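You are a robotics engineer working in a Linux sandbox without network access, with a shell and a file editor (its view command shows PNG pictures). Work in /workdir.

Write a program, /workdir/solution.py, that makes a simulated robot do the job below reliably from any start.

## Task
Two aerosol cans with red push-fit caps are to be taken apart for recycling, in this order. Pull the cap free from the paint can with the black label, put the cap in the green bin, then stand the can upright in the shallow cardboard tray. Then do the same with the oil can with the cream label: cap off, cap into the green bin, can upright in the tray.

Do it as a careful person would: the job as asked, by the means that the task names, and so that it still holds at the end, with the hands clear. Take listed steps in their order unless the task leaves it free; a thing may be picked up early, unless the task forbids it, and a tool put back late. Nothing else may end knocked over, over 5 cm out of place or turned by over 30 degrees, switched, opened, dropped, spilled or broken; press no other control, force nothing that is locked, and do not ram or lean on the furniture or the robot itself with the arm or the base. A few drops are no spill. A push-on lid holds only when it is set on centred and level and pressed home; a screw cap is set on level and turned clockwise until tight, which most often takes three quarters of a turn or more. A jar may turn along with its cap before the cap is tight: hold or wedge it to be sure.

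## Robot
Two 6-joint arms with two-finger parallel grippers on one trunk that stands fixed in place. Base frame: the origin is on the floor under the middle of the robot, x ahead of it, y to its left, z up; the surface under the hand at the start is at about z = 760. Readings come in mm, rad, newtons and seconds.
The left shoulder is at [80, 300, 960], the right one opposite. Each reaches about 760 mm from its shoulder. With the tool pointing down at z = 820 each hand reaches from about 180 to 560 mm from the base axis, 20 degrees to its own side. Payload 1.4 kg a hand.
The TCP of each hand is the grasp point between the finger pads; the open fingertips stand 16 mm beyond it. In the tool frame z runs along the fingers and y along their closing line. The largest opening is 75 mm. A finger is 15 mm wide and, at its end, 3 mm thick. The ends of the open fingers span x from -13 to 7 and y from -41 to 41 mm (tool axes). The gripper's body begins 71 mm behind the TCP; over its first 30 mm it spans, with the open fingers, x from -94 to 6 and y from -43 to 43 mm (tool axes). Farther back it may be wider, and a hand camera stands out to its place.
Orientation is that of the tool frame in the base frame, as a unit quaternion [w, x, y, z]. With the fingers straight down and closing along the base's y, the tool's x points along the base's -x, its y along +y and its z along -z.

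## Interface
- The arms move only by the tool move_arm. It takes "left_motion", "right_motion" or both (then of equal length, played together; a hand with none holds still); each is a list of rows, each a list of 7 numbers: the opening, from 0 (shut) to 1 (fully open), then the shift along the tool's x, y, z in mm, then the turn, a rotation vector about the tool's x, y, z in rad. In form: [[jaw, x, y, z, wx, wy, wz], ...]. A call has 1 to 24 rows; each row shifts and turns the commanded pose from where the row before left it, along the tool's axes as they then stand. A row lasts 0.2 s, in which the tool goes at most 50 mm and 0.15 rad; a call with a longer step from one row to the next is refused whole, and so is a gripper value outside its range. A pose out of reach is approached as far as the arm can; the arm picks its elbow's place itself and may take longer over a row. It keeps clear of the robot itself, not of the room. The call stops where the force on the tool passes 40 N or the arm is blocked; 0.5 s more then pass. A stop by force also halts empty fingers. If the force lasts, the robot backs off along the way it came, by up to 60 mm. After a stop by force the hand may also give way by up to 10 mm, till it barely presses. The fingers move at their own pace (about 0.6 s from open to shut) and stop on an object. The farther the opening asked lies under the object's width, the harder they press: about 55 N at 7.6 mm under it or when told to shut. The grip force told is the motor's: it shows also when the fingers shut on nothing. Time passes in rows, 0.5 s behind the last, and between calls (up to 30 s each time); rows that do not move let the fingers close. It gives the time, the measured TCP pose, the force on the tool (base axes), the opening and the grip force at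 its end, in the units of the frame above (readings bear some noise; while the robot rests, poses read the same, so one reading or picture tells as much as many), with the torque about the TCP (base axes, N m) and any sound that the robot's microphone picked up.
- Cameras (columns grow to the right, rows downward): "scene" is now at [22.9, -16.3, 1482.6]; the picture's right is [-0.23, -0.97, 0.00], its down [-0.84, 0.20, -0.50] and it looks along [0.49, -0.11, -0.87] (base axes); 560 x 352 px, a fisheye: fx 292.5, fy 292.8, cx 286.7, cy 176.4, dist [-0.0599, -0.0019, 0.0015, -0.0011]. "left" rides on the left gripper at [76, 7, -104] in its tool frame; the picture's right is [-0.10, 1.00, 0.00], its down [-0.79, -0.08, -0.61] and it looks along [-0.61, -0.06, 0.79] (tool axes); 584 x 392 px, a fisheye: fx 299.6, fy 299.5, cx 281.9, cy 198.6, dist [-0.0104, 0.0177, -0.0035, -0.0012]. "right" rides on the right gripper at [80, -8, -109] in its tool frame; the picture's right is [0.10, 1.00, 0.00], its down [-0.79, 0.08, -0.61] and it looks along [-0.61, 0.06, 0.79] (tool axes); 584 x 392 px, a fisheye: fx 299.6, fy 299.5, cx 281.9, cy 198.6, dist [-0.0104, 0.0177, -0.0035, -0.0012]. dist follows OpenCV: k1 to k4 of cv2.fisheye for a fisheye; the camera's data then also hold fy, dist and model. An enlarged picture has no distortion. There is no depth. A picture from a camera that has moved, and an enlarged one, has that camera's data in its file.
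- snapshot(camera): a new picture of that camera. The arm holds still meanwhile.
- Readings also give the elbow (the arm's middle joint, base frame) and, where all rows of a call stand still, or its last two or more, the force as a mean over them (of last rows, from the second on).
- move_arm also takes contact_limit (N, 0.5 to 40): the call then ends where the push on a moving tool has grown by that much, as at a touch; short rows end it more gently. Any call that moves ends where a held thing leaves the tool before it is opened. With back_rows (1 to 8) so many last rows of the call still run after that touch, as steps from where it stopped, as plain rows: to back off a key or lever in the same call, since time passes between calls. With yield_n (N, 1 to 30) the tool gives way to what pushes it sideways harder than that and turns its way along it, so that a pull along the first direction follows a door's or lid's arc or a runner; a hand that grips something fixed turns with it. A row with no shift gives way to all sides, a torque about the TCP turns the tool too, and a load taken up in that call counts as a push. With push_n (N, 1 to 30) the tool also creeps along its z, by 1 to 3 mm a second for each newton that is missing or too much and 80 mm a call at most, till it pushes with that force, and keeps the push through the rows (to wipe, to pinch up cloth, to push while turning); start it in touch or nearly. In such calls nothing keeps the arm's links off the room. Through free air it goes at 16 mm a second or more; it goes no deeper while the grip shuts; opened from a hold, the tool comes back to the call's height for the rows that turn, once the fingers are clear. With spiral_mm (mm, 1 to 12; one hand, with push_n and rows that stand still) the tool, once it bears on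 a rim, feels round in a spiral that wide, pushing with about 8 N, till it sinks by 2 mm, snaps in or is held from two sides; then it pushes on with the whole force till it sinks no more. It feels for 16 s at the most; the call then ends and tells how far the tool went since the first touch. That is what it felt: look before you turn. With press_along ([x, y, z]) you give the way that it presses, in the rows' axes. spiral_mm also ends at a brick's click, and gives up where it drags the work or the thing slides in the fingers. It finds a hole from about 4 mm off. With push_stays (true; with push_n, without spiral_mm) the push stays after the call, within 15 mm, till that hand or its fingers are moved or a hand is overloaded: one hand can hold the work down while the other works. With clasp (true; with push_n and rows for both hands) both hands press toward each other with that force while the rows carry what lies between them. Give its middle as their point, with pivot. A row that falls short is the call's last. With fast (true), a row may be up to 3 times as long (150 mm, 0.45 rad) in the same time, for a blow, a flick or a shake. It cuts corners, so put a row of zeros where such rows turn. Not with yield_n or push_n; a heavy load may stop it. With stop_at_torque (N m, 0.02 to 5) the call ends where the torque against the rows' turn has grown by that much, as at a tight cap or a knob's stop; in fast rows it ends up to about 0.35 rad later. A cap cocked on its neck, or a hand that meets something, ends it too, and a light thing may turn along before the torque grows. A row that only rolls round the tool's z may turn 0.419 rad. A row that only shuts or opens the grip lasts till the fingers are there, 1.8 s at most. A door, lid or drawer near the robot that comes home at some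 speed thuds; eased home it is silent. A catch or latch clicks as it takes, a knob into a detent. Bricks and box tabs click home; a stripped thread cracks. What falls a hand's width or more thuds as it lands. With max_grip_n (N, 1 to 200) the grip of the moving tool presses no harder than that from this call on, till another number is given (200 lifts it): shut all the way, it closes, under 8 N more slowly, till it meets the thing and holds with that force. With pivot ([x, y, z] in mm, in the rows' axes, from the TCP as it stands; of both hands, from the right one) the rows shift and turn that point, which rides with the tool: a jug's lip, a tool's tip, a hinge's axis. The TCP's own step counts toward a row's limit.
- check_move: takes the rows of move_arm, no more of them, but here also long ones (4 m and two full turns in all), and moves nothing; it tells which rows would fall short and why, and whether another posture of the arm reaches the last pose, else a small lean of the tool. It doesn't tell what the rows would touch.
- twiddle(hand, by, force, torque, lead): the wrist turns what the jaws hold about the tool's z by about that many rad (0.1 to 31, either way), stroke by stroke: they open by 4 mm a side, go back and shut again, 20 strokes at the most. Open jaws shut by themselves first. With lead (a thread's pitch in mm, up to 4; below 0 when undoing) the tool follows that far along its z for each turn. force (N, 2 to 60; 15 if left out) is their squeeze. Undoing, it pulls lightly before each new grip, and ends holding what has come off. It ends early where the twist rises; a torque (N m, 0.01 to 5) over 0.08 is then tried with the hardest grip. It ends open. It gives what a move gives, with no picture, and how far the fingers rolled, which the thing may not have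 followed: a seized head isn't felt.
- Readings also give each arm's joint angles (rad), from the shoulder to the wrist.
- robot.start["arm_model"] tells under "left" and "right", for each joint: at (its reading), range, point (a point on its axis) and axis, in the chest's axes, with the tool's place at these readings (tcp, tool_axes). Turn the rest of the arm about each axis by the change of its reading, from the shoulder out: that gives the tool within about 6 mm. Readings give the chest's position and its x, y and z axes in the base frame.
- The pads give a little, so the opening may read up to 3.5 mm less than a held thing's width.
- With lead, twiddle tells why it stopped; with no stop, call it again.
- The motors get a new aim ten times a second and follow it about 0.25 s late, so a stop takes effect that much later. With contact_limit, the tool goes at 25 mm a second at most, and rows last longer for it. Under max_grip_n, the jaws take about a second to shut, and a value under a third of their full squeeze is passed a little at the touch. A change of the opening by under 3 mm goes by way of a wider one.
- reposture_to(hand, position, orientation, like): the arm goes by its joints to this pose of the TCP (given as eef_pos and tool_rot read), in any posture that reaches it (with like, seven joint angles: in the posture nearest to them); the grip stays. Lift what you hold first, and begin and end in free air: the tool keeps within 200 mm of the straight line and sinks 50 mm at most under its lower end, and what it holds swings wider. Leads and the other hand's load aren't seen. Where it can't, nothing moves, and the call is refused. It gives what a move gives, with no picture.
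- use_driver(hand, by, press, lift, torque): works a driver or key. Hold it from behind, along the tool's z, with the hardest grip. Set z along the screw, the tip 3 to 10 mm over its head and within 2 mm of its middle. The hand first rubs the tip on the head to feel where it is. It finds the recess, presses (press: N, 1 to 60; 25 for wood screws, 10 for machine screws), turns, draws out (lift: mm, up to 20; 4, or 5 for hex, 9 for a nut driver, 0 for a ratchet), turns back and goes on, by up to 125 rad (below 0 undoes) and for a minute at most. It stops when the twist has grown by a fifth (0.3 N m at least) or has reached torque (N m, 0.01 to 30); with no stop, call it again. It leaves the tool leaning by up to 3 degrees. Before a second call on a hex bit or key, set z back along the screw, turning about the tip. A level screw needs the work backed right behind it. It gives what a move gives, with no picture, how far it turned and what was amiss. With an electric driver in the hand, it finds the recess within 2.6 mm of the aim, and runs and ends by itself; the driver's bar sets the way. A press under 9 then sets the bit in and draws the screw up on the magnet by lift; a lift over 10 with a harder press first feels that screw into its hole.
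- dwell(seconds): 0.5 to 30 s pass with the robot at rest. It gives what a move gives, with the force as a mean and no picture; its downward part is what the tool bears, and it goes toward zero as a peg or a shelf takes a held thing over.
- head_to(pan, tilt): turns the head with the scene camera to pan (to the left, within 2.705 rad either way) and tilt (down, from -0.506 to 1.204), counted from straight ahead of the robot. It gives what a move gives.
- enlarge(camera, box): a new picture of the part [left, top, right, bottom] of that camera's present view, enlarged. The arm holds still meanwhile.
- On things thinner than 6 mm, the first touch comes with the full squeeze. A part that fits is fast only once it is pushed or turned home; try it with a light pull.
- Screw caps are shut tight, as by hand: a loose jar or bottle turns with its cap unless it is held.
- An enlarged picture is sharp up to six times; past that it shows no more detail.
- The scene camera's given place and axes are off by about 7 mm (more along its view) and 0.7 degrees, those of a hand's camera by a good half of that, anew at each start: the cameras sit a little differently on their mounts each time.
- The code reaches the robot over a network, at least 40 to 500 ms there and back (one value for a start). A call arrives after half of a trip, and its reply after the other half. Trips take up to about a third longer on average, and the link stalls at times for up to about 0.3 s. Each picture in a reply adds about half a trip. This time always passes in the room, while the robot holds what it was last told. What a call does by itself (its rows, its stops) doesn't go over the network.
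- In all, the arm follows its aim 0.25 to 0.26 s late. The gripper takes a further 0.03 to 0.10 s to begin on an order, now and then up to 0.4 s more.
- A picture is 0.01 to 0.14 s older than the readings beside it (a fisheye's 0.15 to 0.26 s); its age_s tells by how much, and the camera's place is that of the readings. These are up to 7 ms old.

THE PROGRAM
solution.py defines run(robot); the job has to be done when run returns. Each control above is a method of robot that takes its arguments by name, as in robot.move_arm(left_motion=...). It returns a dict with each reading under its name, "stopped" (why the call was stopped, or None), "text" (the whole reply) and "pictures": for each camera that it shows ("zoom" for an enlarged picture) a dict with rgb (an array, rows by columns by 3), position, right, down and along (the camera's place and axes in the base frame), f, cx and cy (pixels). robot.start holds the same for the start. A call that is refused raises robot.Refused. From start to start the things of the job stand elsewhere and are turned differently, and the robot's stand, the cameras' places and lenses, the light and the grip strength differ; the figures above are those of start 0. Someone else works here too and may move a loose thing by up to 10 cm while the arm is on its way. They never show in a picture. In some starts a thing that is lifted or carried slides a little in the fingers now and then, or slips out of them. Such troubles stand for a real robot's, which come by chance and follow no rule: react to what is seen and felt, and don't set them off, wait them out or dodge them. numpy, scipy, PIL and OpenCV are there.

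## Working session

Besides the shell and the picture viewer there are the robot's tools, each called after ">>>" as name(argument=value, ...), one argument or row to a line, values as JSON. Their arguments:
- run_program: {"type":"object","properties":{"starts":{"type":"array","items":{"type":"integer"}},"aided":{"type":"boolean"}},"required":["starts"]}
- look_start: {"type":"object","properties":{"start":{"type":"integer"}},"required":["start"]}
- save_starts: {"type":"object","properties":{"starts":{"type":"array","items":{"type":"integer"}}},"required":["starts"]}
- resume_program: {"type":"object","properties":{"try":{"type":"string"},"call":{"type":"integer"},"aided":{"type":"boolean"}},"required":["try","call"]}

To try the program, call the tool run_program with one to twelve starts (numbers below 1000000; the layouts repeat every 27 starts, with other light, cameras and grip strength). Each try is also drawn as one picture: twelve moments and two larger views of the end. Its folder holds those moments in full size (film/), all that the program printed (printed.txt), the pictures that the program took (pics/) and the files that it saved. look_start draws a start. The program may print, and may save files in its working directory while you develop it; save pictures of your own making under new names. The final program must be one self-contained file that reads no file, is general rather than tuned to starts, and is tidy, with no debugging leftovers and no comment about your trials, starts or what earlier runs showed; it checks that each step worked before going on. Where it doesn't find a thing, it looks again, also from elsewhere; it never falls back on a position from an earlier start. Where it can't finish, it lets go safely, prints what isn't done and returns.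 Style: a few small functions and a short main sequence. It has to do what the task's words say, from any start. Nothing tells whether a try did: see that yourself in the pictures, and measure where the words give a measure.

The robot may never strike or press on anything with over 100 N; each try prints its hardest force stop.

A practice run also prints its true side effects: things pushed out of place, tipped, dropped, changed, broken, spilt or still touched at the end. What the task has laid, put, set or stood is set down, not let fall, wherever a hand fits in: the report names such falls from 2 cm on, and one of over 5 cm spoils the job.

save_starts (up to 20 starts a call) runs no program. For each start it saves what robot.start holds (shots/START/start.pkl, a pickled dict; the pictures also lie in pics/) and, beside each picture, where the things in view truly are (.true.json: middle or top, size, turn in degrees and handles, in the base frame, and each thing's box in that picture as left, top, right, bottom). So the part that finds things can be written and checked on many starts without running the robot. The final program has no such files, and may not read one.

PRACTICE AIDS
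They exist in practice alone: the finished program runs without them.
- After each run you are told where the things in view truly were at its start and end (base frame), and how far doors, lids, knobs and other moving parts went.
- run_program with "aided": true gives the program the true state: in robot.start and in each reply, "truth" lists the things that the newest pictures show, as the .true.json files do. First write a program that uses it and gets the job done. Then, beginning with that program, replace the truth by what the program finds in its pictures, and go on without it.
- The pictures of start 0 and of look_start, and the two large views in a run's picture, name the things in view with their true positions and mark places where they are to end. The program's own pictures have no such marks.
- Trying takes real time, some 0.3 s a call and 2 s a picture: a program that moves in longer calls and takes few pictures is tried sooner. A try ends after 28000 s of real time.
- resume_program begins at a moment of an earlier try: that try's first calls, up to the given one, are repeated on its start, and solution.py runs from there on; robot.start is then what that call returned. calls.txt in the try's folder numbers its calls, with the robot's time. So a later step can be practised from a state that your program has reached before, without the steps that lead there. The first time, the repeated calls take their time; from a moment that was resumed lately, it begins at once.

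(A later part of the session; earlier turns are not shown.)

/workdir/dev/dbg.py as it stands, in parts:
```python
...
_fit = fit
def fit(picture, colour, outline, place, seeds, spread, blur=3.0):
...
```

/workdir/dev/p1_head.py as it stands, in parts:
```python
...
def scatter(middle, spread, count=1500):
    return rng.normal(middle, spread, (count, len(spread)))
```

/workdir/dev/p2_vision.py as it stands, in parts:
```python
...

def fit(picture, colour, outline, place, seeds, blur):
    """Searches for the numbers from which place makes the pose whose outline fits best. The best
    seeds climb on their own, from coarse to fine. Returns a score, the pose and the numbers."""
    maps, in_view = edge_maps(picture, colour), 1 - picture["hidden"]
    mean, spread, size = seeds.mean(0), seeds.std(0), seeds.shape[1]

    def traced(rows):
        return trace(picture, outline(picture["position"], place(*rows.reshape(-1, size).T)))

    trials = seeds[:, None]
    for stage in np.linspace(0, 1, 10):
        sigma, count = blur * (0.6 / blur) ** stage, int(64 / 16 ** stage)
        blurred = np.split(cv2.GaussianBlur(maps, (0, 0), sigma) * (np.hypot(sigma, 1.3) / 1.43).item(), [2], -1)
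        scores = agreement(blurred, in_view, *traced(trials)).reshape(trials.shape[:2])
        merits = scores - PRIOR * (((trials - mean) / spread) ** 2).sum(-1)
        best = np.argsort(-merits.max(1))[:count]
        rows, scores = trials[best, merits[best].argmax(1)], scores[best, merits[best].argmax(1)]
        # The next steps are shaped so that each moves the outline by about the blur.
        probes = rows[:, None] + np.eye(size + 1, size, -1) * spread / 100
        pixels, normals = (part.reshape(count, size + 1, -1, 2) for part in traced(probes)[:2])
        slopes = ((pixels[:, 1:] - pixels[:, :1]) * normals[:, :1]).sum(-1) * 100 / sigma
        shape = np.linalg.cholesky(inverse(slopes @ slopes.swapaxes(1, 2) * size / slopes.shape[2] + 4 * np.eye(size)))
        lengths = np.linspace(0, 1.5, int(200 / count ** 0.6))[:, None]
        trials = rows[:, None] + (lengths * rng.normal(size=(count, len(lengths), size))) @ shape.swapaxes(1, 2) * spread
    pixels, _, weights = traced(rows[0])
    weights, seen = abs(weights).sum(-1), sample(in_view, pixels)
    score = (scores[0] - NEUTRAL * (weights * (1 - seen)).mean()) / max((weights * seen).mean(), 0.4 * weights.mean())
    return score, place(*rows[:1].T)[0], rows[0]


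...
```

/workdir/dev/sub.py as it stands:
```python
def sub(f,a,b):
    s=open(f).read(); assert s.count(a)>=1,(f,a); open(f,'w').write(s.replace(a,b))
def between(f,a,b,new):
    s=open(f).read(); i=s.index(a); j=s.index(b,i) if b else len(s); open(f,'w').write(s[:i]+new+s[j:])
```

```bash
cd /workdir/dev && cat p5*.py p6*.py p7*.py
```

```text
# ---------------------------------------------------------------- the robot

class Arm:
    """One arm: its readings, its commanded pose, and its load with the tool's pose on it."""

    def __init__(self, cell, hand):
        self.cell, self.hand = cell, hand
        self.jaw, self.load, self.grip = 1.0, None, None
        self.lens_shift, self.lens_score = np.zeros(3), 0.0
        self.read(cell.robot.start)
        self.command = self.tool

    def read(self, reply):
        axes = Rotation.from_quat(np.roll(reply[f"{self.hand}_tool_rot"], -1)).as_matrix()
        self.tool = make_pose(np.array(reply[f"{self.hand}_eef_pos"]), axes)
        self.opening = reply[f"{self.hand}_opening"]
        if self.load:
            self.load.pose = self.tool @ inverse(self.grip)

    def load_points(self):
        return carry(inverse(self.grip), self.load.hull()) if self.load else None

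    def solids(self):
        return [arm_balls(self.hand, posture_of(self.hand, self.tool))] + ([self.load.solid()] if self.load else [])

    def holds_foot(self):
        return self.grip is FOOT_GRIP

    def weight(self):
        return CAN_WEIGHT if self.load and self.load.kind != "cap" else 0.0

    def send(self, steps):
        """Runs steps of the commanded pose as the rows of one call."""
        rows = np.c_[np.full(len(steps), self.jaw), steps[:, :3, 3], Rotation.from_matrix(steps[:, :3, :3]).as_rotvec()]
        for step in steps:
            self.command = self.command @ step
        reply = self.cell.call("move_arm", **{f"{self.hand}_motion": rows.tolist()})
        if reply["stopped"]:
            self.command = braced(self.hand, self.tool, self.weight() / 2)
            raise Trouble(f"the {self.hand} arm stopped: {reply['stopped']}")

    def steer(self, commands, pace=30.0):
        """Takes the commanded pose through poses, starting and ending gently; pace is mm a row."""
        poses = np.array([self.command, *commands])
        turns = Rotation.from_matrix(poses[:, :3, :3])
        rows = np.maximum(norm(np.diff(poses[:, :3, 3], axis=0)), 330 * (turns[:-1].inv() * turns[1:]).magnitude()) / pace
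        marks = np.r_[0, np.cumsum(rows + 1e-6)]
        calls = int(marks[-1] / 14) + 1
        share = np.r_[np.linspace(0, 1, int(1.5 * marks[-1] / calls) + 3), 1, 1]
        for call in range(calls):
            at = np.minimum((call + share * share * (3 - 2 * share)) / calls, 1) * marks[-1]
            positions = np.stack([np.interp(at, marks, poses[:, i, 3]) for i in range(3)], -1)
            path = make_pose(positions, Slerp(marks, turns)(at).as_matrix())
            self.send(inverse(path[:-1]) @ path[1:])

    def glide(self, tools, pace=30.0):
        """Takes the tool through poses, allowing for the weight of its load."""
        self.steer(braced(self.hand, np.array(tools), self.weight()), pace)

    def travel(self, goal):
        self.glide(plan_route(self.cell, self, goal)[1:], 34.0 if self.load else 46.0)

    def nudge(self, goal):
        """Takes the tool straight to a pose, with the command as far off it as it now has to be."""
        self.steer([make_pose(goal[:3, 3] + self.command[:3, 3] - self.tool[:3, 3],
                              self.command[:3, :3] @ self.tool[:3, :3].T @ goal[:3, :3])], 15.0)

    def settle(self, goal, within=(3, 1.2, 3)):
        """Nudges the tool till it is at a pose, within so much along its axes."""
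        for _ in range(4):
            self.nudge(goal)
            if np.all(abs(inverse(goal) @ self.tool)[:3, 3] < within):
                return

    def take(self, thing, grip):
        """Shuts the fingers on a thing and checks the grip by its width."""
        self.jaw = 0.0
        self.send(shift(z=[0]))
        if self.opening < (42 if thing.kind == "cap" else 62):
            self.let_go()
            raise Trouble(f"the {self.hand} hand missed the {thing.name}")
        self.load, self.grip = thing, grip
        thing.pose = self.tool @ inverse(grip)

    def let_go(self):
        self.jaw, self.load, self.grip = 1.0, None, None
        self.send(shift(z=[0]))

    def look(self):
        """A picture of the hand's camera, placed by the fingers in it, with the hand left out."""
        picture = self.cell.snapshot(self.hand)
        if self.jaw == 1 and self.lens_score < 1.0:
            score, _, numbers = fit(picture, "dark", finger_outline, lambda x, y, z: self.tool @ shift(-x, -y, -z),
                                    scatter(0, [3.5, 2.5, 4], 600), 1.5)
            if score > max(self.lens_score, 0.6):
                self.lens_shift, self.lens_score = numbers, score
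        picture["position"] = picture["position"] + self.tool[:3, :3] @ self.lens_shift
        finger = np.vstack([FINGER_EDGE, [[7, 26, -64], [7, 0, -64]]]) + [0, self.opening / 2, 0]
        for side in (1, -1):
            hide(picture, carry(self.tool, finger * [1, side, 1]))
        hide(picture, carry(self.tool, vec(*grid([7, -60], np.linspace(-62, 62, 7), [-57, -100]))))
        return picture


class Cell:
    """The robot and all that it knows of its surroundings."""

    def __init__(self, robot):
        self.robot = robot
        self.arms = [Arm(self, hand) for hand in SIDE]
        self.bin = Box("green bin", (235, 150, 125), front=65, floor=4, green=True)
        self.tray = Box("tray", (385, 385, 72), front=72, floor=7, green=False)
        self.jobs = [(Thing("paint can", "capped", 147, 199, True), Thing("paint can's cap", "cap", 46, 51, True)),
                     (Thing("oil can", "capped", 130, 176, False), Thing("oil can's cap", "cap", 41, 46, True))]
        self.table, self.scene_shift = None, np.zeros(3)

    def call(self, control, **arguments):
        """Uses a control that gives readings, and notices a load that is gone."""
        try:
            reply = getattr(self.robot, control)(**arguments)
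        except self.robot.Refused as refusal:
            raise Trouble(f"{control} was refused: {refusal}") from refusal
        for arm in self.arms:
            arm.read(reply)
        for arm in self.arms:
            if arm.load and arm.opening < 35:
                thing, arm.load, arm.grip, arm.command = arm.load, None, None, arm.tool
                raise Trouble(f"the {thing.name} slipped out of the {arm.hand} hand")
        return reply

    def snapshot(self, camera):
        picture = dict(self.robot.snapshot(camera=camera)["pictures"][camera])
        picture["position"] = np.array(picture["position"]) + (self.scene_shift if camera == "scene" else 0)
        picture["hidden"] = np.zeros(picture["rgb"].shape[:2], np.float32)
        return picture

    def other(self, arm):
        return self.arms[arm is self.arms[0]]

    def carriers(self, thing):
        return [arm for arm in self.arms if arm.load is thing]

    def loose_things(self):
        """The cans, and the caps that are off, unless a hand holds them."""
        things = [can for can, _ in self.jobs] + [cap for can, cap in self.jobs if can.kind == "bare"]
        return [thing for thing in things if not self.carriers(thing)]

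    def solids(self, *but):
        """What stands on the table, but for some things and the insides of some boxes. While
        any of it is unseen, that is all of the room there."""
        things = [thing for thing in self.loose_things() if thing not in but]
        if any(thing.pose is None for thing in (self.bin, self.tray, *things)):
            return [Solid(shift(z=TABLE), (2000, 2000), 0, 200)]
        return [*self.bin.solids(self.bin in but), *self.tray.solids(self.tray in but), *[thing.solid() for thing in things]]

    def table_depth(self, points):
        """How far inside the table's edge points lie."""
        return -(points[..., :2] @ self.table[:, :2].T + self.table[:, 2]).max(-1)


# ---------------------------------------------------------------- looking

PARKED = np.array([1.55, 200, 270, 2.3, 0, 0])
REACHING = np.array([0.0, 380, 270, 2.1, 0, 0])
VIEWS = [(PARKED, 0.0), (REACHING, 0.7), (REACHING, -0.7), (PARKED, 0.6), (PARKED, -0.6)]
SEEN = {"capped": 0.45, "bare": 0.3, "cap": 0.6}


def standing(x, y, yaw=0.0):
    return shift(x, y, TABLE) @ turn("z", yaw)


def find_box(picture, box, points):
    """Finds a box near its last place, or else round any of these points."""
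    colour, least = ("green", 0.45) if box.green else ("dark", 0.28)
    score = 0
    if box.pose is not None:
        seeds = scatter([*box.pose[:2, 3], np.arctan2(box.pose[1, 0], box.pose[0, 0])], [12, 12, 0.04])
        score, pose, _ = fit(picture, colour, box.outline, standing, seeds, [6, 6, 0.03], blur=2)
    if score < least and len(points):
        fits = []
        for yaw in np.arange(0, 2 * np.pi if box.green else np.pi / 2, np.pi / 4 if box.green else np.pi / 16):
            count = 500 if box.green else 3000
            seeds = np.c_[points[rng.integers(len(points), size=count), :2], rng.normal(yaw, 0.2 if box.green else 0.06, count)]
            fits.append(fit(picture, colour, box.outline, standing, seeds, [14, 14, 0.06], blur=4))
        score, pose, _ = max(fits, key=lambda found: found[0])
    if score >= least:
        box.pose = pose
    return score >= least


def find_boxes(cell, picture):
    """Finds the table's edge, the bin and the tray; tells whether all were there."""
    brown, green = patches(picture, "brown", 5000), patches(picture, "green", 300)
    if not brown:
        return False
    table = on_level(picture, brown[0], TABLE)
    if cell.table is None:
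        cell.table = ConvexHull(table[:, :2]).equations
    greens = np.vstack([np.zeros((0, 3)), *[on_level(picture, patch, TABLE + 70) for patch in green[:2]]])
    return all([find_box(picture, cell.bin, greens[cell.table_depth(greens) > 0]),
                find_box(picture, cell.tray, table[cell.table_depth(table) > 120])])


def label_fits(picture, thing, pose):
    """Whether the thing is red under its rim just where it should be."""
    eye = carry(inverse(pose), picture["position"][None])[0]
    angle, level = grid(np.arctan2(eye[1], eye[0]) + np.linspace(-0.8, 0.8, 7), thing.rim - np.array([8, 12, 16]))
    points = carry(pose[None], vec(RADIUS * np.cos(angle), RADIUS * np.sin(angle), level))
    return (sample(tint(picture, "red"), project(picture, points)).mean() > 0.4) == thing.banded


def find_thing(cell, picture, thing, anywhere):
    """Finds a thing as it last stood; with anywhere, also standing or lying at any red patch."""
    def lying(x, y, yaw):
        return shift(x, y, TABLE + RADIUS + 2) @ turn("z", yaw) @ turn("y", np.pi / 2) @ shift(z=-thing.rim / 2)

    searches = []
    if thing.pose is not None:
        searches.append((standing, scatter(thing.pose[:2, 3], [40, 40] if anywhere else [10, 10], 600), [8, 8]))
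    for patch in patches(picture, "red") if anywhere else []:
        red_at = 25 if thing.kind == "cap" else thing.rim if thing.banded or thing.kind == "capped" else 15
        upright, flat = on_level(picture, patch, TABLE + red_at), on_level(picture, patch, TABLE + RADIUS)
        if len(upright) and cell.table_depth(upright.mean(0)) > -40:
            searches.append((standing, scatter(upright.mean(0)[:2], [30, 30], 600), [8, 8]))
        if len(flat) and cell.table_depth(flat.mean(0)) > -40 and thing.pose is not None:
            searches.append((lying, scatter([*flat.mean(0)[:2], 0], [thing.rim / 3, thing.rim / 3, 3], 4000), [8, 8, 0.15]))
    fits = [fit(picture, "red", thing.outline, *found, blur=2.5) for found in searches]
    fits = [found for found in fits if found[0] > SEEN[thing.kind] and label_fits(picture, thing, found[1])]
    if fits:
        thing.pose = max(fits, key=lambda found: found[0])[1]
        hide(picture, carry(thing.pose, thing.hull()))
    return bool(fits)


def look_round(cell, pan=0.0):
    """A picture of the scene camera, with the arms and their loads left out."""
    cell.call("head_to", pan=pan, tilt=0.9)
    cell.call("dwell", seconds=0.5)
    picture = cell.snapshot("scene")
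    for arm in cell.arms:
        balls = arm_balls(arm.hand, posture_of(arm.hand, arm.tool))
        sizes = picture["f"] * (balls.radii + 8) / norm(balls.centres - picture["position"])
        for centre, size in zip(project(picture, balls.centres), sizes):
            cv2.circle(picture["hidden"], centre.round().astype(int), int(size), 1, -1)
        if arm.load:
            hide(picture, carry(arm.load.pose, arm.load.hull()), rim=6)
    return picture


def park(arm, posture=PARKED):
    goal = tool_at(arm.hand, posture * [SIDE[arm.hand], 1, 1, 1, 1, 1])
    if norm(goal[:3, 3] - arm.tool[:3, 3]) > 30:
        arm.travel(goal)


def survey(cell):
    """Finds the boxes and all loose things, from as many views as it takes."""
    missing, boxes_seen = [thing for thing in cell.loose_things() if not (thing.kind == "cap" and thing.done)], False
    for posture, pan in VIEWS:
        for arm in cell.arms:
            if not arm.load:
                park(arm, posture)
        picture = look_round(cell, pan)
        boxes_seen = boxes_seen or find_boxes(cell, picture)
        if cell.table is None:
            continue
        for anywhere in (False, True):
            for thing in cell.loose_things():
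                if thing not in missing:
                    hide(picture, carry(thing.pose, thing.hull()))
                elif find_thing(cell, picture, thing, anywhere):
                    missing.remove(thing)
                    thing.done = thing.done and thing.upright() and cell.tray.depth(thing.middle()) > 0
        if boxes_seen and not missing:
            return
    raise Trouble("can't find the " + " or the ".join([thing.name for thing in missing] or ["bin or the tray"]))


def sight(arm, thing, pose, grip, doubt):
    """The pose of a thing that should be near a pose, as the hand's camera sees it."""
    def place(x, y, z, about_x, about_y):
        return pose @ shift(x, y, z) @ tip(grip[:3, 3], about_x, about_y)

    spread = np.array([doubt, doubt, 0.7 * doubt, 0.02 + doubt / 400, 0.02 + doubt / 400])
    score, seen, _ = fit(arm.look(), "red", thing.outline, place, scatter(0, spread, 3000), spread / 2, blur=2 + doubt / 3)
    if score < SEEN[thing.kind]:
        raise Trouble(f"the {thing.name} is not where it was")
    return seen


def sight_bin(cell, arm):
    """Places the bin, and with it the scene camera, as a hand over it sees it."""
    def place(x, y, z, yaw, about_x, about_y):
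        return tip(arm.tool[:3, 3], about_x, about_y) @ shift(x, y, z) @ cell.bin.pose @ turn("z", yaw)

    picture, spread = arm.look(), np.array([12, 12, 6, 0.04, 0.03, 0.03])
    hide(picture, carry(arm.load.pose, arm.load.hull()), rim=6)
    score, _, numbers = fit(picture, "green", cell.bin.outline, place, scatter(0, spread, 4000), spread / 2, blur=7)
    if score < 0.5 or norm(numbers[:2]) > 45:
        raise Trouble("the bin is not where it was")
    cell.scene_shift[:2] += numbers[:2]
    for thing in (cell.tray, *cell.loose_things()):
        thing.pose = shift(*numbers[:2]) @ thing.pose
    return shift(*numbers[:3]) @ cell.bin.pose @ turn("z", numbers[3])


def sight_cap(cell, arm, cap):
    """Finds a cap in the bin as the red there that no other cap accounts for."""
    picture = arm.look()
    points = on_level(picture, (tint(picture, "red") > 0.5) & (picture["hidden"] == 0), TABLE + 35)
    points = points[cell.bin.depth(points) > 0]
    for _, each in cell.jobs:
        points = points[norm(points - each.middle()) > 45] if each.done else points
    if len(points) < 300:
        raise Trouble(f"the {cap.name} does not show in the bin")
    return standing(*np.median(points, 0)[:2])


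# ---------------------------------------------------------------- the steps

def grasp(arm, thing, tool, grip):
    """Comes up to a thing, corrects the aim by the hand's camera and takes hold."""
    pose = tool @ inverse(grip)
    arm.travel(tool @ shift(z=-STAND_OFF))
    pose = sight(arm, thing, pose, grip, doubt=14)
    for _ in range(3):
        arm.settle(pose @ grip @ shift(z=-45), within=(5, 2, 5))
        pose = sight(arm, thing, pose, grip, doubt=4)
        if np.all(abs(inverse(arm.tool) @ pose @ grip)[:2, 3] < [10, 5]):
            break
    arm.settle(pose @ grip @ shift(z=-22), within=(5, 1.2, 5))
    arm.settle(pose @ grip)
    arm.take(thing, grip)


def bin_ease(cell, arm):
    """How well an arm reaches into the bin, from 0 to 1."""
    cap = cell.jobs[0][1]
    return np.clip(plan_bin(cell, arm, replace(cap), shift(z=cap.height / 2) @ aim(0, 0.8))[1] / 0.25, 0, 1)


def tray_ease(cell, arm, can):
    """For each way to grip a bare can, how well an arm then reaches into the tray, from 0 to 1."""
    return np.clip(plan_tray(cell, arm, can, grips(replace(can, kind="bare")))[1] / 0.6, 0, 1)


def onward_ease(cell, arm, thing):
    """How well an arm can do all that is still to be done with a thing."""
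    if thing.kind == "bare":
        return tray_ease(cell, arm, thing)[:, None]
    return bin_ease(cell, arm) + (0.5 * tray_ease(cell, arm, thing).max() if thing.kind == "capped" else 0)


def pick_up(cell, thing):
    """Lifts a thing with the free hand that suits it and its goal best."""
    ways, plans = grips(thing), []
    for arm in cell.arms:
        tools, eases = reach(arm, thing.pose, ways, cell.solids(thing, cell.tray))
        if not arm.load and eases.max() > 0:
            near = 1 - norm(thing.middle() - MOUNT[arm.hand][:3, 3]) / 1000
            merits = (eases > 0) * (6 * np.minimum(eases, 0.3) + eases + near + 2 * onward_ease(cell, arm, thing))
            best = best_index(merits)
            plans.append((merits[best], arm, tools[best], ways[best[0]]))
    if not plans:
        raise Trouble(f"no free hand can grip the {thing.name}")
    _, arm, tool, grip = max(plans, key=lambda plan: plan[0])
    make_room(cell, arm, tool @ shift(z=[0, -STAND_OFF]))
    grasp(arm, thing, tool, grip)
    arm.glide([shift(z=OVER_TABLE) @ arm.tool], 20.0)
    return arm


def join_hands(cell, carrier, ways):
    """Brings the carrier's load to the other hand, which grips it in the first way that it can."""
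    taker = cell.other(carrier)
    for way in ways:
        merit, held, taken = plan_meeting(cell, carrier, way)
        if merit > 0:
            park(taker)
            carrier.travel(held)
            return grasp(taker, carrier.load, carrier.tool @ inverse(held) @ taken, way)
    raise Trouble(f"the hands can't meet at the {carrier.load.name}")


def pull_cap(cell, can, cap):
    """Pulls the cap along the can's axis, and rocks it more and more till it comes."""
    holder, puller = sorted(cell.arms, key=lambda arm: arm.grip[2, 3])
    neck, start = holder.tool @ inverse(holder.grip) @ shift(z=can.rim), puller.tool
    apart, pulling = norm((puller.tool - holder.tool)[:3, 3]), braced(puller.hand, start, PULL)
    for step in range(10):
        rock = turn("x", 0.035 * step * (-1) ** step)
        puller.steer([neck @ shift(z=30 + 4 * step) @ rock @ inverse(neck) @ pulling], 15.0)
        if norm((puller.tool - holder.tool)[:3, 3]) > apart + 30:
            puller.load, puller.grip = cap, shift(z=cap.height - can.height) @ puller.grip
            cap.pose = puller.tool @ inverse(puller.grip)
            can.kind, can.height = "bare", can.rim + 32
            return puller.glide([shift(z=85) @ start])
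    raise Trouble(f"the {can.name}'s cap does not come off")


def hand_over(cell, giver):
    """The other hand takes a bare can by its top, and the giver lets go of its foot."""
    can, taker = giver.load, cell.other(giver)
    if not taker.load:
        join_hands(cell, giver, grips(can)[np.argsort(-tray_ease(cell, taker, can), kind="stable")])
    level = giver.tool
    taker.glide([taker.tool])
    giver.steer([level])
    giver.let_go()
    giver.glide([giver.tool @ shift(z=-40), level @ shift(z=-STAND_OFF)])
    return taker


def set_down(arm, goal):
    """Lowers the load toward a tool pose till something bears it, and lets go."""
    heights = [np.inf, arm.tool[2, 3] - goal[2, 3]]
    for _ in range(20):
        arm.nudge(shift(z=heights[-1] - np.clip(heights[-1] - 15, 7, 30)) @ goal)
        heights.append(arm.tool[2, 3] - goal[2, 3])
        if heights[-3] - heights[-1] < 5 and arm.command[2, 3] < arm.tool[2, 3] - 3 or heights[-1] < -30:
            break
    if not -30 < heights[-1] < 22:
        raise Trouble(f"the {arm.load.name} did not come to rest where it should")
    arm.steer([shift(z=-3) @ arm.tool])
    arm.let_go()


def stand(arm, goal):
    """Stands the load down from above a tool pose and draws the hand back."""
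    set_down(arm, goal)
    arm.glide([arm.tool @ shift(z=-STAND_OFF)])


def make_room(cell, arm, tools):
    """Gets the other arm out of the way of these tool poses."""
    other, balls = cell.other(arm), arm_balls(arm.hand, posture_of(arm.hand, tools))
    if other.load:
        other.travel(plan_aside(cell, other, Balls(balls.centres.reshape(-1, 3), np.tile(balls.radii, len(tools)))))
    else:
        park(other)


def relay(cell, arm, taker):
    """Stands the arm's load on the table for the taker."""
    goal = plan_relay(cell, arm, taker)
    make_room(cell, arm, shift(z=[0, OVER_TABLE]) @ goal)
    arm.travel(shift(z=OVER_TABLE) @ goal)
    stand(arm, goal)


def put_in_bin(cell, arm, goal):
    """Sets the held cap on the bin's floor and checks that it is there."""
    cap = arm.load
    make_room(cell, arm, shift(z=[0, OVER_BIN, OVER_BIN + 50]) @ goal)
    arm.travel(shift(z=OVER_BIN) @ goal)
    seen = sight_bin(cell, arm)
    goal, cell.bin.pose = seen @ inverse(cell.bin.pose) @ goal, shift(z=TABLE - seen[2, 3]) @ seen
    arm.settle(shift(z=OVER_BIN) @ goal, within=(6, 3, 6))
    set_down(arm, goal)
    arm.nudge(shift(z=OVER_BIN) @ goal)
    cap.pose, cap.done = sight_cap(cell, arm, cap), True


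def uncap(cell, can, cap):
    """Takes the cap off, after passing the can on if only the other hand reaches the bin."""
    arm = (cell.carriers(can) or [pick_up(cell, can)])[0]
    other = cell.other(arm)
    if not other.load and not arm.holds_foot():
        if arm.grip[2, 3] < can.rim:
            return relay(cell, arm, arm)
        if bin_ease(cell, arm) < 0.5 * bin_ease(cell, other):
            return relay(cell, arm, other)
    if not other.load:
        join_hands(cell, arm, grips(can) if arm.holds_foot() else [FOOT_GRIP])
    return pull_cap(cell, can, cap)


def bin_cap(cell, cap):
    arm = (cell.carriers(cap) or [pick_up(cell, cap)])[0]
    goal, easy = plan_bin(cell, arm, cap, arm.grip)
    if easy > 0:
        put_in_bin(cell, arm, goal)
    else:
        relay(cell, arm, cell.other(arm))


def stand_in_tray(cell, can):
    arms = cell.carriers(can) or [pick_up(cell, can)]
    arm = min(arms, key=lambda each: each.grip[2, 3])
    if arm.holds_foot():
        arm = hand_over(cell, arm)
    park(cell.other(arm))
    (goal,), (easy,) = plan_tray(cell, arm, can, arm.grip[None])
    if easy < 0.25 * tray_ease(cell, cell.other(arm), can).max():
        relay(cell, arm, cell.other(arm))
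    elif easy > 0:
        arm.travel(shift(z=OVER_TRAY) @ goal)
        planned = cell.tray.pose
        if not find_box(look_round(cell), cell.tray, []) or norm((cell.tray.pose - planned)[:3, 3]) > 12:
            raise Trouble("the tray is not where it was")
        stand(arm, goal)
        can.done = True
    else:
        relay(cell, arm, arm)


def recycle(cell, can, cap):
    """Takes one can through its steps, from wherever it has got to."""
    for _ in range(10):
        if can.kind == "capped":
            uncap(cell, can, cap)
        elif not cap.done:
            bin_cap(cell, cap)
        elif not can.done:
            stand_in_tray(cell, can)


def withdraw(cell, arm):
    """Draws a hand up or back, whichever way is clearest; an empty one opens first."""
    if arm.jaw < 1 and not arm.load:
        arm.let_go()
    ups, backs, leans = grid([0, 50, 110], [0, 50, 100], [0, -0.2, -0.4])
    shares = np.linspace(0.25, 1, 4)[:, None]
    tools = shift(z=shares * ups) @ arm.tool @ shift(z=-shares * backs) @ turn("y", shares ** 2 * leans)
    postures = posture_of(arm.hand, tools)
    gaps = clearance(arm.hand, postures, [*cell.solids(cell.bin, cell.tray), *cell.other(arm).solids()], arm.load_points())
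    gaps[-1] = clearance(arm.hand, postures[-1], [*cell.solids(), *cell.other(arm).solids()], arm.load_points())
    merits = np.minimum(gaps, 40).mean(0) - (ups + backs) / 50 + 30 * leans + 300 * np.minimum(slack(postures).min(0), 0)
    arm.glide(tools[:, merits.argmax()])


def unfinished(cell):
    return [(can, cap) for can, cap in cell.jobs if not (can.done and cap.done)]


def run(robot):
    cell = Cell(robot)
    for _ in range(8):
        try:
            cell.call("dwell", seconds=1.0)
            for arm in cell.arms:
                if len(cell.carriers(arm.load)) < 2 or not arm.load:
                    withdraw(cell, arm)
            survey(cell)
            if not unfinished(cell):
                return print("Both caps are in the bin and both cans stand in the tray.")
            recycle(cell, *unfinished(cell)[0])
        except Trouble as trouble:
            print(trouble)
    return print("Not done")
```

```bash
cd /workdir/dev && cat dbg.py ds.py t3.py vw.py vz.py tr.py mk.sh sub.py t_fake.py; ls ../runs ../shots
```

```text
# ================================================================ debugging only
import pickle, time, traceback
np.set_printoptions(precision=1, suppress=True, linewidth=200)
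_out, _fits, _state = open("out.txt", "w"), [], {}
def log(*a):
    _print(f"{_state.get('clock', 0):6.1f}", *a, file=_out, flush=True)
def _short(a):
    if isinstance(a, Arm): return a.hand
    if isinstance(a, (Thing, Box)): return a.name
    if isinstance(a, np.ndarray) and a.shape == (4, 4): return f"{a[:3, 3].round()}p{np.degrees(np.arcsin(np.clip(-a[2, 2], -1, 1))):.0f}"
    return ""
def _wrap(name):
    inner = globals()[name]
    def outer(*a, **k):
        log(name, *filter(None, map(_short, a)))
        return inner(*a, **k)
    globals()[name] = outer
for _name in "survey grasp pull_cap hand_over set_down relay put_in_bin stand withdraw".split(): _wrap(_name)
_call = Cell.call
def _logged_call(self, control, **k):
    robot = self.robot
    class Spy:
        Refused = robot.Refused
        def __getattr__(s, n):
            def f(**kk):
                r = getattr(robot, n)(**kk); _state["clock"] = r["clock"]; _state["reply"] = r; return r
            return f
    self.robot = Spy()
    try:
        return _call(self, control, **k)
    finally:
        self.robot = robot
        r = _state["reply"]
        extra = [l for l in r["text"].split("\n") if l.strip() and not l.startswith(("left", "right", "chest", "head", "clock", "stops so far", "picture"))]
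        for arm in self.arms:
            rows = k.get(arm.hand + "_motion")
            if rows:
                rot = np.degrees(Rotation.from_matrix(arm.command[:3, :3] @ arm.tool[:3, :3].T).as_rotvec())
                log("   mv", arm.hand[0], len(rows), arm.tool[:3, 3], "off", (arm.command - arm.tool)[:3, 3], rot, "F", np.array(r[arm.hand + "_force"]).round(), "op", arm.opening)
        if extra: log("   TEXT", extra)
Cell.call = _logged_call
_snapshot = Cell.snapshot
def _logged_snapshot(self, camera):
    robot = self.robot
    class Spy:
        def snapshot(s, **k):
            r = robot.snapshot(**k); _state["truth"] = r.get("truth"); return r
    self.robot = Spy()
    try: picture = _snapshot(self, camera)
    finally: self.robot = robot
    picture.update(truth=_state["truth"], camera=camera, clock=_state.get("clock"), tools={a.hand: a.tool for a in self.arms}, fits=[])
    _fits.append(picture)
    return picture
Cell.snapshot = _logged_snapshot
_fit = fit
def fit(picture, colour, outline, place, seeds, spread, blur=3.0):
    score, pose, numbers = _fit(picture, colour, outline, place, seeds, spread, blur)
    who = getattr(outline, "__self__", None)
    name = f"{who.name}/{getattr(who, 'kind', '')}" if who else "fingers"
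    o = outline(picture["position"], pose[None])
    picture["fits"].append(dict(name=name, score=score, pose=pose, numbers=numbers, hidden=picture["hidden"] > 0, start=place(*seeds.mean(0)[:, None])[0],
                                uv=project(picture, o[0])[0][(o[2][0] + abs(o[3][0])) > 0]))
    if picture["camera"] != "scene" or score > 0.28:
        log("  fit", len(_fits) - 1, picture["camera"], name, f"{score:.2f}", np.where(abs(seeds.std(0)) < 1, np.degrees(numbers), numbers))
    return score, pose, numbers
_print = print
def print(*a):
    log("PRINT", *a); _print(*a)
_run = run
def run(robot):
    t0 = time.process_time()
    try: _run(robot)
    except Exception: log(traceback.format_exc()); _print("CRASH", traceback.format_exc()[-100:])
    finally:
        for p in _fits:
            p["jpg"] = cv2.imencode(".jpg", p.pop("rgb"), [1, 96, cv2.IMWRITE_JPEG_SAMPLING_FACTOR, 0x111111])[1]
            p["hidden"] = np.packbits(p["hidden"] > 0)
            for f in p["fits"]: f["hidden"] = np.packbits(f["hidden"])
        pickle.dump(_fits, open("log.pkl", "wb")); log("cpu", time.process_time() - t0)
import sys; sys.path.insert(0,'/workdir')
from vw import *
import solution as S
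from solution import *
np.set_printoptions(precision=1,suppress=True,linewidth=200)
def thing_of(name):
    n,k=name.split('/')
    rim,h,b={'paint can':(147,199,True),'oil can':(130,176,False),"paint can's cap":(46,51,True),"oil can's cap":(41,46,True)}[n]
    return Thing(n,k,rim,rim+32 if k=='bare' else h,b)
def sights(runs):
    for run in runs:
        for i,p in enumerate(load(run)):
            for f in p['fits']:
                if p['camera']!='scene' and 'can' in f['name']:
                    p['hidden']=f['hidden']; yield run,i,p,f,thing_of(f['name'])
def big(p,th,pose,doubt,gz,reps=6,n=6000):
    def place(x,y,z,a,b): return pose@shift(x,y,z)@tip(np.array([0,0,gz]),a,b)
    sp=np.array([doubt,doubt,.7*doubt,.1,.1])
    return max((fit(p,'red',th.outline,place,scatter(0,sp,n),sp/2,blur=bl) for bl in [3,5,7]*(reps//3)),key=lambda r:r[0])
def crop(p,th,pose,txt,S=1.3,box=(130,0,300)):
    x,y,w=box; im=p['rgb'][y:y+w,x:x+w,::-1]; im=cv2.resize((255*(im/255.)**.8).astype(np.uint8),None,fx=S,fy=S,interpolation=cv2.INTER_CUBIC)
    o=th.outline(p['position'],pose[None])
    for uv in project(p,o[0])[0][o[2][0,:,0]>0]: cv2.circle(im,tuple(np.round(((np.clip(uv,-99,999)-[x,y]+.5)*S-.5)*4).astype(int)),4,(0,255,0),-1,cv2.LINE_AA,2)
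    cv2.putText(im,txt,(3,im.shape[0]-6),0,.5,(0,255,255)); return im
from ds import *
import pickle,time
def gz_of(p,th,pose):
    t=p['tools'][p['camera']]
    return th.rim-26 if th.kind=='bare' else 42 if abs(t[2,2])<0.3 else th.height-24
def placer(pose,gz):
    def place(x,y,z,a,b): return pose@shift(x,y,z)@tip(np.array([0,0,gz]),a,b)
    return place
if __name__=='__main__':
    D=[];ims=[]
    for run,i,p,f,th in sights(sys.argv[1:]):
        gz=gz_of(p,th,f['pose'])
        if gz>130 and th.kind=='capped' or (run,i)==('014',4) or (run=='017_start2' and i>8): continue
        sp=np.array([16,16,12,.14,.14]); t=time.time()
        sc,pose,n=max((fit(p,'red',th.outline,placer(f['pose'],gz),scatter(0,sp,4000),bl) for bl in(3,5,4)),key=lambda r:r[0])
        D.append((run,i,pose,sc,gz)); ims.append(crop(p,th,pose,f'{run[-1]}:{i} {sc:.2f} old {f["score"]:.2f}',.95))
    print((time.time()-t)/3)
    pickle.dump(D,open('gt.pkl','wb')); cv2.imwrite('/workdir/pics/a.png',sheet(ims,7,1))
import sys,glob,pickle,numpy as np,cv2
from vis import sheet
def load(run):
    L=pickle.load(open(glob.glob(f'/workdir/runs/{run}*/log.pkl')[0],'rb'))
    for p in L:
        p['rgb']=cv2.imdecode(p['jpg'],1); sh=p['rgb'].shape[:2]
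        un=lambda h:np.unpackbits(h)[:sh[0]*sh[1]].reshape(sh).astype(np.float32)
        p['hidden']=un(p['hidden'])
        for f in p['fits']: f['hidden']=un(f['hidden'])
    return L
def draw(p,i,S=1):
    im=cv2.resize((255*(p['rgb'][:,:,::-1]/255.)**.75).astype(np.uint8),None,fx=S,fy=S); best={}
    for f in p['fits']:
        if f['score']>best.get(f['name'],{'score':-9})['score']: best[f['name']]=f
    for k,f in enumerate(best.values()):
        col=[(0,255,0),(255,255,0),(0,255,255),(255,0,255),(255,128,0),(0,128,255)][k%6]
        for uv in f['uv']: cv2.circle(im,tuple(np.round(((np.clip(uv,-99,999)+.5)*S-.5)*4).astype(int)),4,col,-1,cv2.LINE_AA,2)
        cv2.putText(im,f"{i} {f['name']} {f['score']:.2f}",(5,15+15*k),0,.45,col)
    return im
if __name__=='__main__':
    ims=[]
    for a in sys.argv[1:]:
        run,idx=a.split(':'); L=load(run)
        ims+=[draw(L[i],i) for i in (range(len(L)) if not idx else eval(f'np.r_[{idx.replace("-",":")}]')) if i<len(L)]
    cv2.imwrite('/workdir/pics/a.png',sheet(ims,3 if len(ims)<10 else 4,1 if len(ims)<10 else .8))
import sys,cv2,numpy as np
from vw import *
ims=[]
for a in sys.argv[1:]:
    run,idx=a.split(':'); L=load(run)
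    ims+=[draw(L[int(i)],i,2) for i in idx.split(',')]
cv2.imwrite('/workdir/pics/a.png',sheet(ims,2,.85))
import sys
from vw import *
L=load(sys.argv[1])
for i,p in enumerate(L):
    if p['truth']: print(i,p['clock'],p['camera'],[(t['name'][:5],[int(v) for v in t['centre']],t.get('tilt')) for t in p['truth'] if sys.argv[2] in t['name']])
#!/bin/bash
# ./mk.sh [extra debug parts]
cd /workdir/dev; cat p[1-7]_*.py "$@" > ../solution.py; python -c "import ast;ast.parse(open('../solution.py').read())"; wc -l ../solution.py
def sub(f,a,b):
    s=open(f).read(); assert s.count(a)>=1,(f,a); open(f,'w').write(s.replace(a,b))
def between(f,a,b,new):
    s=open(f).read(); i=s.index(a); j=s.index(b,i) if b else len(s); open(f,'w').write(s[:i]+new+s[j:])
import glob,sys,time,pickle,json
exec(''.join(open(f).read() for f in sorted(glob.glob('p[1-7]_*.py'))))
np.set_printoptions(precision=2,suppress=True,linewidth=200)
def layout(s):
    th={}
    for c in('scene','left','right'): th.update({t['name']:t for t in json.load(open(f'../shots/{s}/pics/000_{c}.true.json'))['things']})
    d=pickle.load(open(f'../shots/{s}/start.pkl','rb')); p=dict(d['pictures']['scene']); p['position']=np.array(p['position']); p['hidden']=np.zeros(p['rgb'].shape[:2],np.float32)
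    return d,p,th
class Fake:
    class Refused(Exception): pass
    def __init__(s,d):
        s.start=d; s.T={h:make_pose(np.array(d[h+'_eef_pos']),Rotation.from_quat(np.roll(d[h+'_tool_rot'],-1)).as_matrix()) for h in SIDE}; s.o={h:75 for h in SIDE}; s.n=0; s.worst=9
    def reply(s):
        r=dict(stopped=None,text='')
        for h in SIDE: r.update({h+'_eef_pos':s.T[h][:3,3].copy(),h+'_tool_rot':np.roll(Rotation.from_matrix(s.T[h][:3,:3]).as_quat(),1),h+'_opening':s.o[h]})
        return r
    def dwell(s,**k): return s.reply()
    def move_arm(s,**k):
        for h in SIDE:
            rows=k.get(h+'_motion',[]); assert len(rows)<=24
            for r in rows:
                assert norm(np.array(r[1:4]))<=50 and norm(np.array(r[4:]))<=.15,r
                s.T[h]=s.T[h]@make_pose(np.array(r[1:4]),Rotation.from_rotvec(r[4:]).as_matrix()); s.o[h]=75 if r[0] else 65; s.n+=1
                s.worst=min(s.worst,slack(posture_of(h,s.T[h])))
        return s.reply()
def desc(arm,T): c=posture_of(arm.hand,T); return f"{arm.hand[0]}{T[:3,3].round().astype(int)}p{np.degrees(np.arcsin(-T[2,2])):.0f}s{np.degrees(c[4]):.0f}".replace('  ',' ')
def survey(cell):
    for a in cell.arms: park(a)
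    if cell.table is None:
        b,t=TH.get('parts bin'),TH['small cardboard tray']
        tb=on_level(P,patches(P,'brown')[0],TABLE); cell.table=ConvexHull(tb[:,:2]).equations
        find_box(P,cell.bin,on_level(P,patches(P,'green')[0],TABLE+70)); cell.tray.pose=standing(*t['centre'][:2],np.radians(t['yaw']))
        if b: OUT.append(f"yaw {(np.degrees(np.arctan2(*cell.bin.pose[1::-1,0]))-b['yaw'])%360:.0f}")
        for (can,_),n in zip(cell.jobs,('spray can','penetrating oil can')): can.pose=standing(*TH[n]['centre'][:2])
sight=lambda arm,thing,pose,grip,doubt:pose
sight_bin=lambda cell,arm:cell.bin.pose
def sight_cap(cell,arm,cap): return standing(*cap.middle()[:2])
look_round=lambda *a:P
_fb=find_box
def find_box(p,box,pts): return _fb(p,box,pts) if len(pts) else True
def set_down(arm,goal): arm.follow([goal]); arm.let_go()
def wrap(name,f):
    g=globals()[name]
    def h(*a,**k):
        r=g(*a,**k); OUT.append(f(r,*a)); assert len(OUT)<17,OUT; return r
    globals()[name]=h
wrap('pick_up',lambda r,c,t:f"\n  pick {desc(r,r.tool)}")
wrap('plan_meeting',lambda r,c,a,w:f"meet {r[0]:.1f} foot{(r[1]@inverse(a.grip))[:3,3].round()}")
wrap('put_in_bin',lambda r,c,a,g:f"bin {desc(a,g)} gap{clearance(a.hand,posture_of(a.hand,g),c.solids(TH and [k for _,k in c.jobs if k.done][-1]),np.zeros((1,3))):.0f} x{(inverse(c.bin.pose)@g)[0,3]:.0f} sl{slack(posture_of(a.hand,g)):.1f}")
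wrap('relay',lambda r,c,a,t:'RELAY')
wrap('stand',lambda r,a,g,rise:f"stand {desc(a,g)} sl{slack(posture_of(a.hand,g)):.1f} in{min(a.cell.tray.depth(c.middle()) if c.kind=='bare' else 999 for c,_ in a.cell.jobs):.0f}")
_pr=plan_route
def plan_route(cell,arm,goal):
    try: r=_pr(cell,arm,goal)
    except Trouble:
        c=posture_of(arm.hand,arm.tool); OUT.append(f"[{desc(arm,arm.tool)} {c} {[int(clearance(arm.hand,c,[k])) for k in [*cell.solids(arm.load),*cell.other(arm).solids()]]} goal {clearance(arm.hand,posture_of(arm.hand,goal),cell.other(arm).solids()):.0f}]"); raise
    pass; g=clearance(arm.hand,posture_of(arm.hand,r),[*cell.solids(arm.load),*cell.other(arm).solids()],arm.load_points())
    if g[5:-5].min()<18: OUT.append(f'(gap {g[5:-5].min():.0f})')
    return r
if __name__=='__main__':
  for s in map(int,sys.argv[1:]):
    d,P,TH=layout(s); OUT=[]; f=Fake(d); t0=time.time(); _p=print
    print=lambda t:OUT.append('!'+str(t)[:40].replace('Both caps are in the bin and both cans s','ok'))
    try: run(f)
    except AssertionError: OUT.append('LOOP')
    print=_p
    print(s,f'{time.time()-t0:.0f}s rows {f.n} worst {f.worst:.2f}',*OUT,flush=True)
../runs:
002_start1
004_start18
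005_start18
005_start23
005_start45
006_start18
007_start18
008_start18
009_start18
010_start18
010_start23
010_start45
011_start126
011_start153
011_start180
011_start207
011_start234
011_start261
011_start288
011_start315
011_start72
011_start99
012_start0
013_start0
014_start0
015_start0
016_start0
016_start1
016_start2
016_start3
017_start0
017_start1
017_start2
018_start1

../shots:
0
1
10
11
12
13
14
15
16
17
18
19
2
20
21
22
23
24
25
26
3
4
5
6
7
8
9
```

```bash
cd /workdir/dev && cat > ed.py <<'E'
from sub import *
sub('p6_see.py','seeds, [6, 6, 0.03], blur=2)','seeds, 2.5)')
sub('p6_see.py','seeds, [14, 14, 0.06], blur=4)','seeds, 4)')
sub('p6_see.py',', 600), [8, 8]))',', 600)))')
sub('p6_see.py',', 4000), [8, 8, 0.15]))',', 4000)))')
sub('p6_see.py','*found, blur=2.5)','*found, 2.5)')
sub('p6_see.py','scatter(0, spread, 3000), spread / 2, blur=2 + doubt / 3)','scatter(0, spread, 3000), 2 + doubt / 6)')
sub('p6_see.py','scatter(0, spread, 4000), spread / 2, blur=7)','scatter(0, spread, 4000), 6)')
between('dbg.py','def fit(','    who =','''def fit(picture, colour, outline, place, seeds, blur):
    score, pose, numbers = _fit(picture, colour, outline, place, seeds, blur)
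''')
sub('dbg.py','[(o[2][0] + abs(o[3][0])) > 0]','[abs(o[2][0]).sum(-1) > 0]')
sub('dbg.py','score > 0.28','score > 0.15')
E
python ed.py; ./mk.sh; cat t_scene.py t_finger2.py vis.py
```

```text
1246 ../solution.py
exec(open('p1_head.py').read()+open('p2_vision.py').read())
import pickle,json,time,sys
from vis import sheet
def dots(im,p,outline,x,col,S=1):
    o=outline(x[None])
    for uv,w in zip(project(p,o[0])[0],o[2][0]+abs(o[3][0])):
        if w>0: cv2.circle(im,tuple(np.round(((uv+.5)*S-.5)*4).astype(int)),4,col,-1,cv2.LINE_AA,2)
def capped(rim,top): return [(33,0,33,rim,14,0),(33,rim,32,top-3,8,1)],[(33,1,'foot',8,0),(33,rim,'band',8,.5),(31,top-1,'top',12,1)]
ims=[]
for s in range(27):
    p=pickle.load(open(f'../shots/{s}/start.pkl','rb'))['pictures']['scene']; eye=p['position']
    th={t['name']:t for t in json.load(open(f'../shots/{s}/pics/000_scene.true.json'))['things']}
    im=cv2.resize(p['rgb'][:,:,::-1],None,fx=2,fy=2); t0=time.time()
    pts=on_level(p,largest_patch(tint(p,'green')>.5),TABLE+70); c=np.median(pts,0)
    ob=lambda x:box_outline(eye,x,BIN,1)
    x,sc=fit(p,ob,np.c_[rng.normal(c[:2],20,(1500,2)),rng.uniform(0,np.pi,1500)],[10,10,.1],'green'); dots(im,p,ob,x,(0,255,255),2)
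    t=th.get('parts bin') or th.get('bin green'); out=f'{s} bin {sc:.2f}'
    if t: out+=f" {(x[:2]-(t.get('centre') or t['top'])[:2]).round()} {(np.degrees(x[2])-t['yaw'])%180-90:.0f}"
    pts=on_level(p,largest_patch(tint(p,'brown')>.5),TABLE+30)
    ot=lambda x:box_outline(eye,x,TRAY,0)
    x,sc=fit(p,ot,np.c_[pts[rng.integers(len(pts),size=12000),:2],rng.uniform(0,np.pi/2,12000)],[15,15,.08],'dark'); dots(im,p,ot,x,(255,0,255),2)
    t=th['small cardboard tray']; out+=f" | tray {sc:.2f} {(x[:2]-t['centre'][:2]).round()} {(np.degrees(x[2])-t['yaw']+45)%90-45:.0f}"
    for name,rim,top in(('spray can',147,199),('penetrating oil can',130,176)):
        if name not in th: continue
        oc=lambda x:round_outline(eye,shift(x[:,0],x[:,1],TABLE+x[:,2]),*capped(rim,top))
        c=th[name]['centre']
        x,sc=fit(p,oc,rng.normal([c[0],c[1],0],[30,30,3],(800,3)),[8,8,3],'red',blur=2.5); dots(im,p,oc,x,(0,255,0),2)
        out+=f" | {sc:.2f} {(x-[c[0],c[1],0]).round()}"
    print(out,f'{time.time()-t0:.1f}s'); ims.append(im)
cv2.imwrite('../pics/a.png',sheet([ims[i][20:560,120:1000] for i in (3,13,18,23)],2))
exec(open('t_finger.py').read().split('# average')[0])
from scipy.optimize import minimize
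E=np.array([[-62,37.5,-43],[-24,37.5,-10],[-8,37.5,12],[5,37.5,16],[7,40,15],[7,43,0],[7,45.5,-13],[7,61,-51]],float)
def outline(T,E):
    def f(x):
        parts=[]
        for sg in(1,-1):
            P=carry(T@shift(*-x.T),(E*[1,sg,1])[::sg])
            parts+=[line(P[:,i],P[:,i+1],int(3+norm(np.diff(E[::sg],axis=0))[i]/4),1.0,-1.0) for i in range(len(E)-1)]
        return join(*parts)
    return f
D=[]
for s in range(27):
    d=pickle.load(open(f'../shots/{s}/start.pkl','rb'))
    for h in HANDS: D.append((d['pictures'][h],tool(d,h)))
M=[cv2.GaussianBlur(edge_maps(p,'dark',None),(0,0),.7) for p,T in D]
for it in range(4):
    R=[fit(p,outline(T,E),rng.normal(0,3,(400,3)),np.array([1.5]*3),'dark',blur=3) for p,T in D]
    X=np.array([r[0] for r in R]); S=np.array([r[1] for r in R]); g=S>np.percentile(S,20)
    m=X[g].mean(0); print(S.mean().round(2),S.min().round(2),m,X[g].std(0)); m[1]=0; X-=m
    free=np.ones((8,3),bool); free[:4,1]=False; free[4:,0]=False; free[0,2]=False
    def cost(v):
        F=E.copy(); F[free]=v
        return -np.mean([outline_scores(p,mm,outline(T,F),x[None])[0] for (p,T),mm,x,k in zip(D,M,X,g) if k][::2])+1e-4*((F-E)**2).sum()
    E[free]=minimize(cost,E[free],method='L-BFGS-B',options=dict(eps=.1,maxiter=12)).x; print(E.tolist().__repr__()[:0],E.round(1).tolist())
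ims=[]
for i in np.argsort(S)[[2,9,30,50]]:
    p,T=D[i]; im=cv2.resize(p['rgb'][:,:,::-1],None,fx=2,fy=2)
    for uv in project(p,outline(T,E)(X[i][None])[0])[0]: cv2.circle(im,tuple(np.round(((uv+.5)*2-.5)*4).astype(int)),4,(0,255,0),-1,cv2.LINE_AA,2)
    ims.append(im[250:700,200:1000]); print(i,S[i],X[i])
cv2.imwrite('../pics/a.png',sheet(ims,2))
import numpy as np,cv2,pickle
def project(pic,P):
    P=np.asarray(P,float); d=P-pic['position']
    x,y,z=d@pic['right'],d@pic['down'],d@pic['along']
    if 'dist' in pic:
        r=np.hypot(x,y)+1e-9; t=np.arctan2(r,z); k=pic['dist']; t2=t*t
        s=t*(1+t2*(k[0]+t2*(k[1]+t2*(k[2]+t2*k[3]))))/r
    else: s=1/z
    return np.stack([pic['cx']+pic['f']*x*s,pic['cy']+pic.get('fy',pic['f'])*y*s],-1)
def ring(c,z,r=33,n=40):
    a=np.linspace(0,2*np.pi,n); return np.c_[c[0]+r*np.cos(a),c[1]+r*np.sin(a),np.full(n,z)]
def draw(im,uv,col):
    cv2.polylines(im,[np.round(np.clip(uv,-3000,3000)*8).astype(np.int32)],False,col,1,cv2.LINE_AA,3)
def sheet(ims,cols,scale=1):
    h=max(i.shape[0] for i in ims); w=max(i.shape[1] for i in ims)
    ims=[cv2.copyMakeBorder(i,0,h-i.shape[0],0,w-i.shape[1],0) for i in ims]
    while len(ims)%cols: ims.append(np.zeros_like(ims[0]))
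    o=np.vstack([np.hstack(ims[i:i+cols]) for i in range(0,len(ims),cols)])
    return cv2.resize(o,None,fx=scale,fy=scale,interpolation=cv2.INTER_AREA)
```

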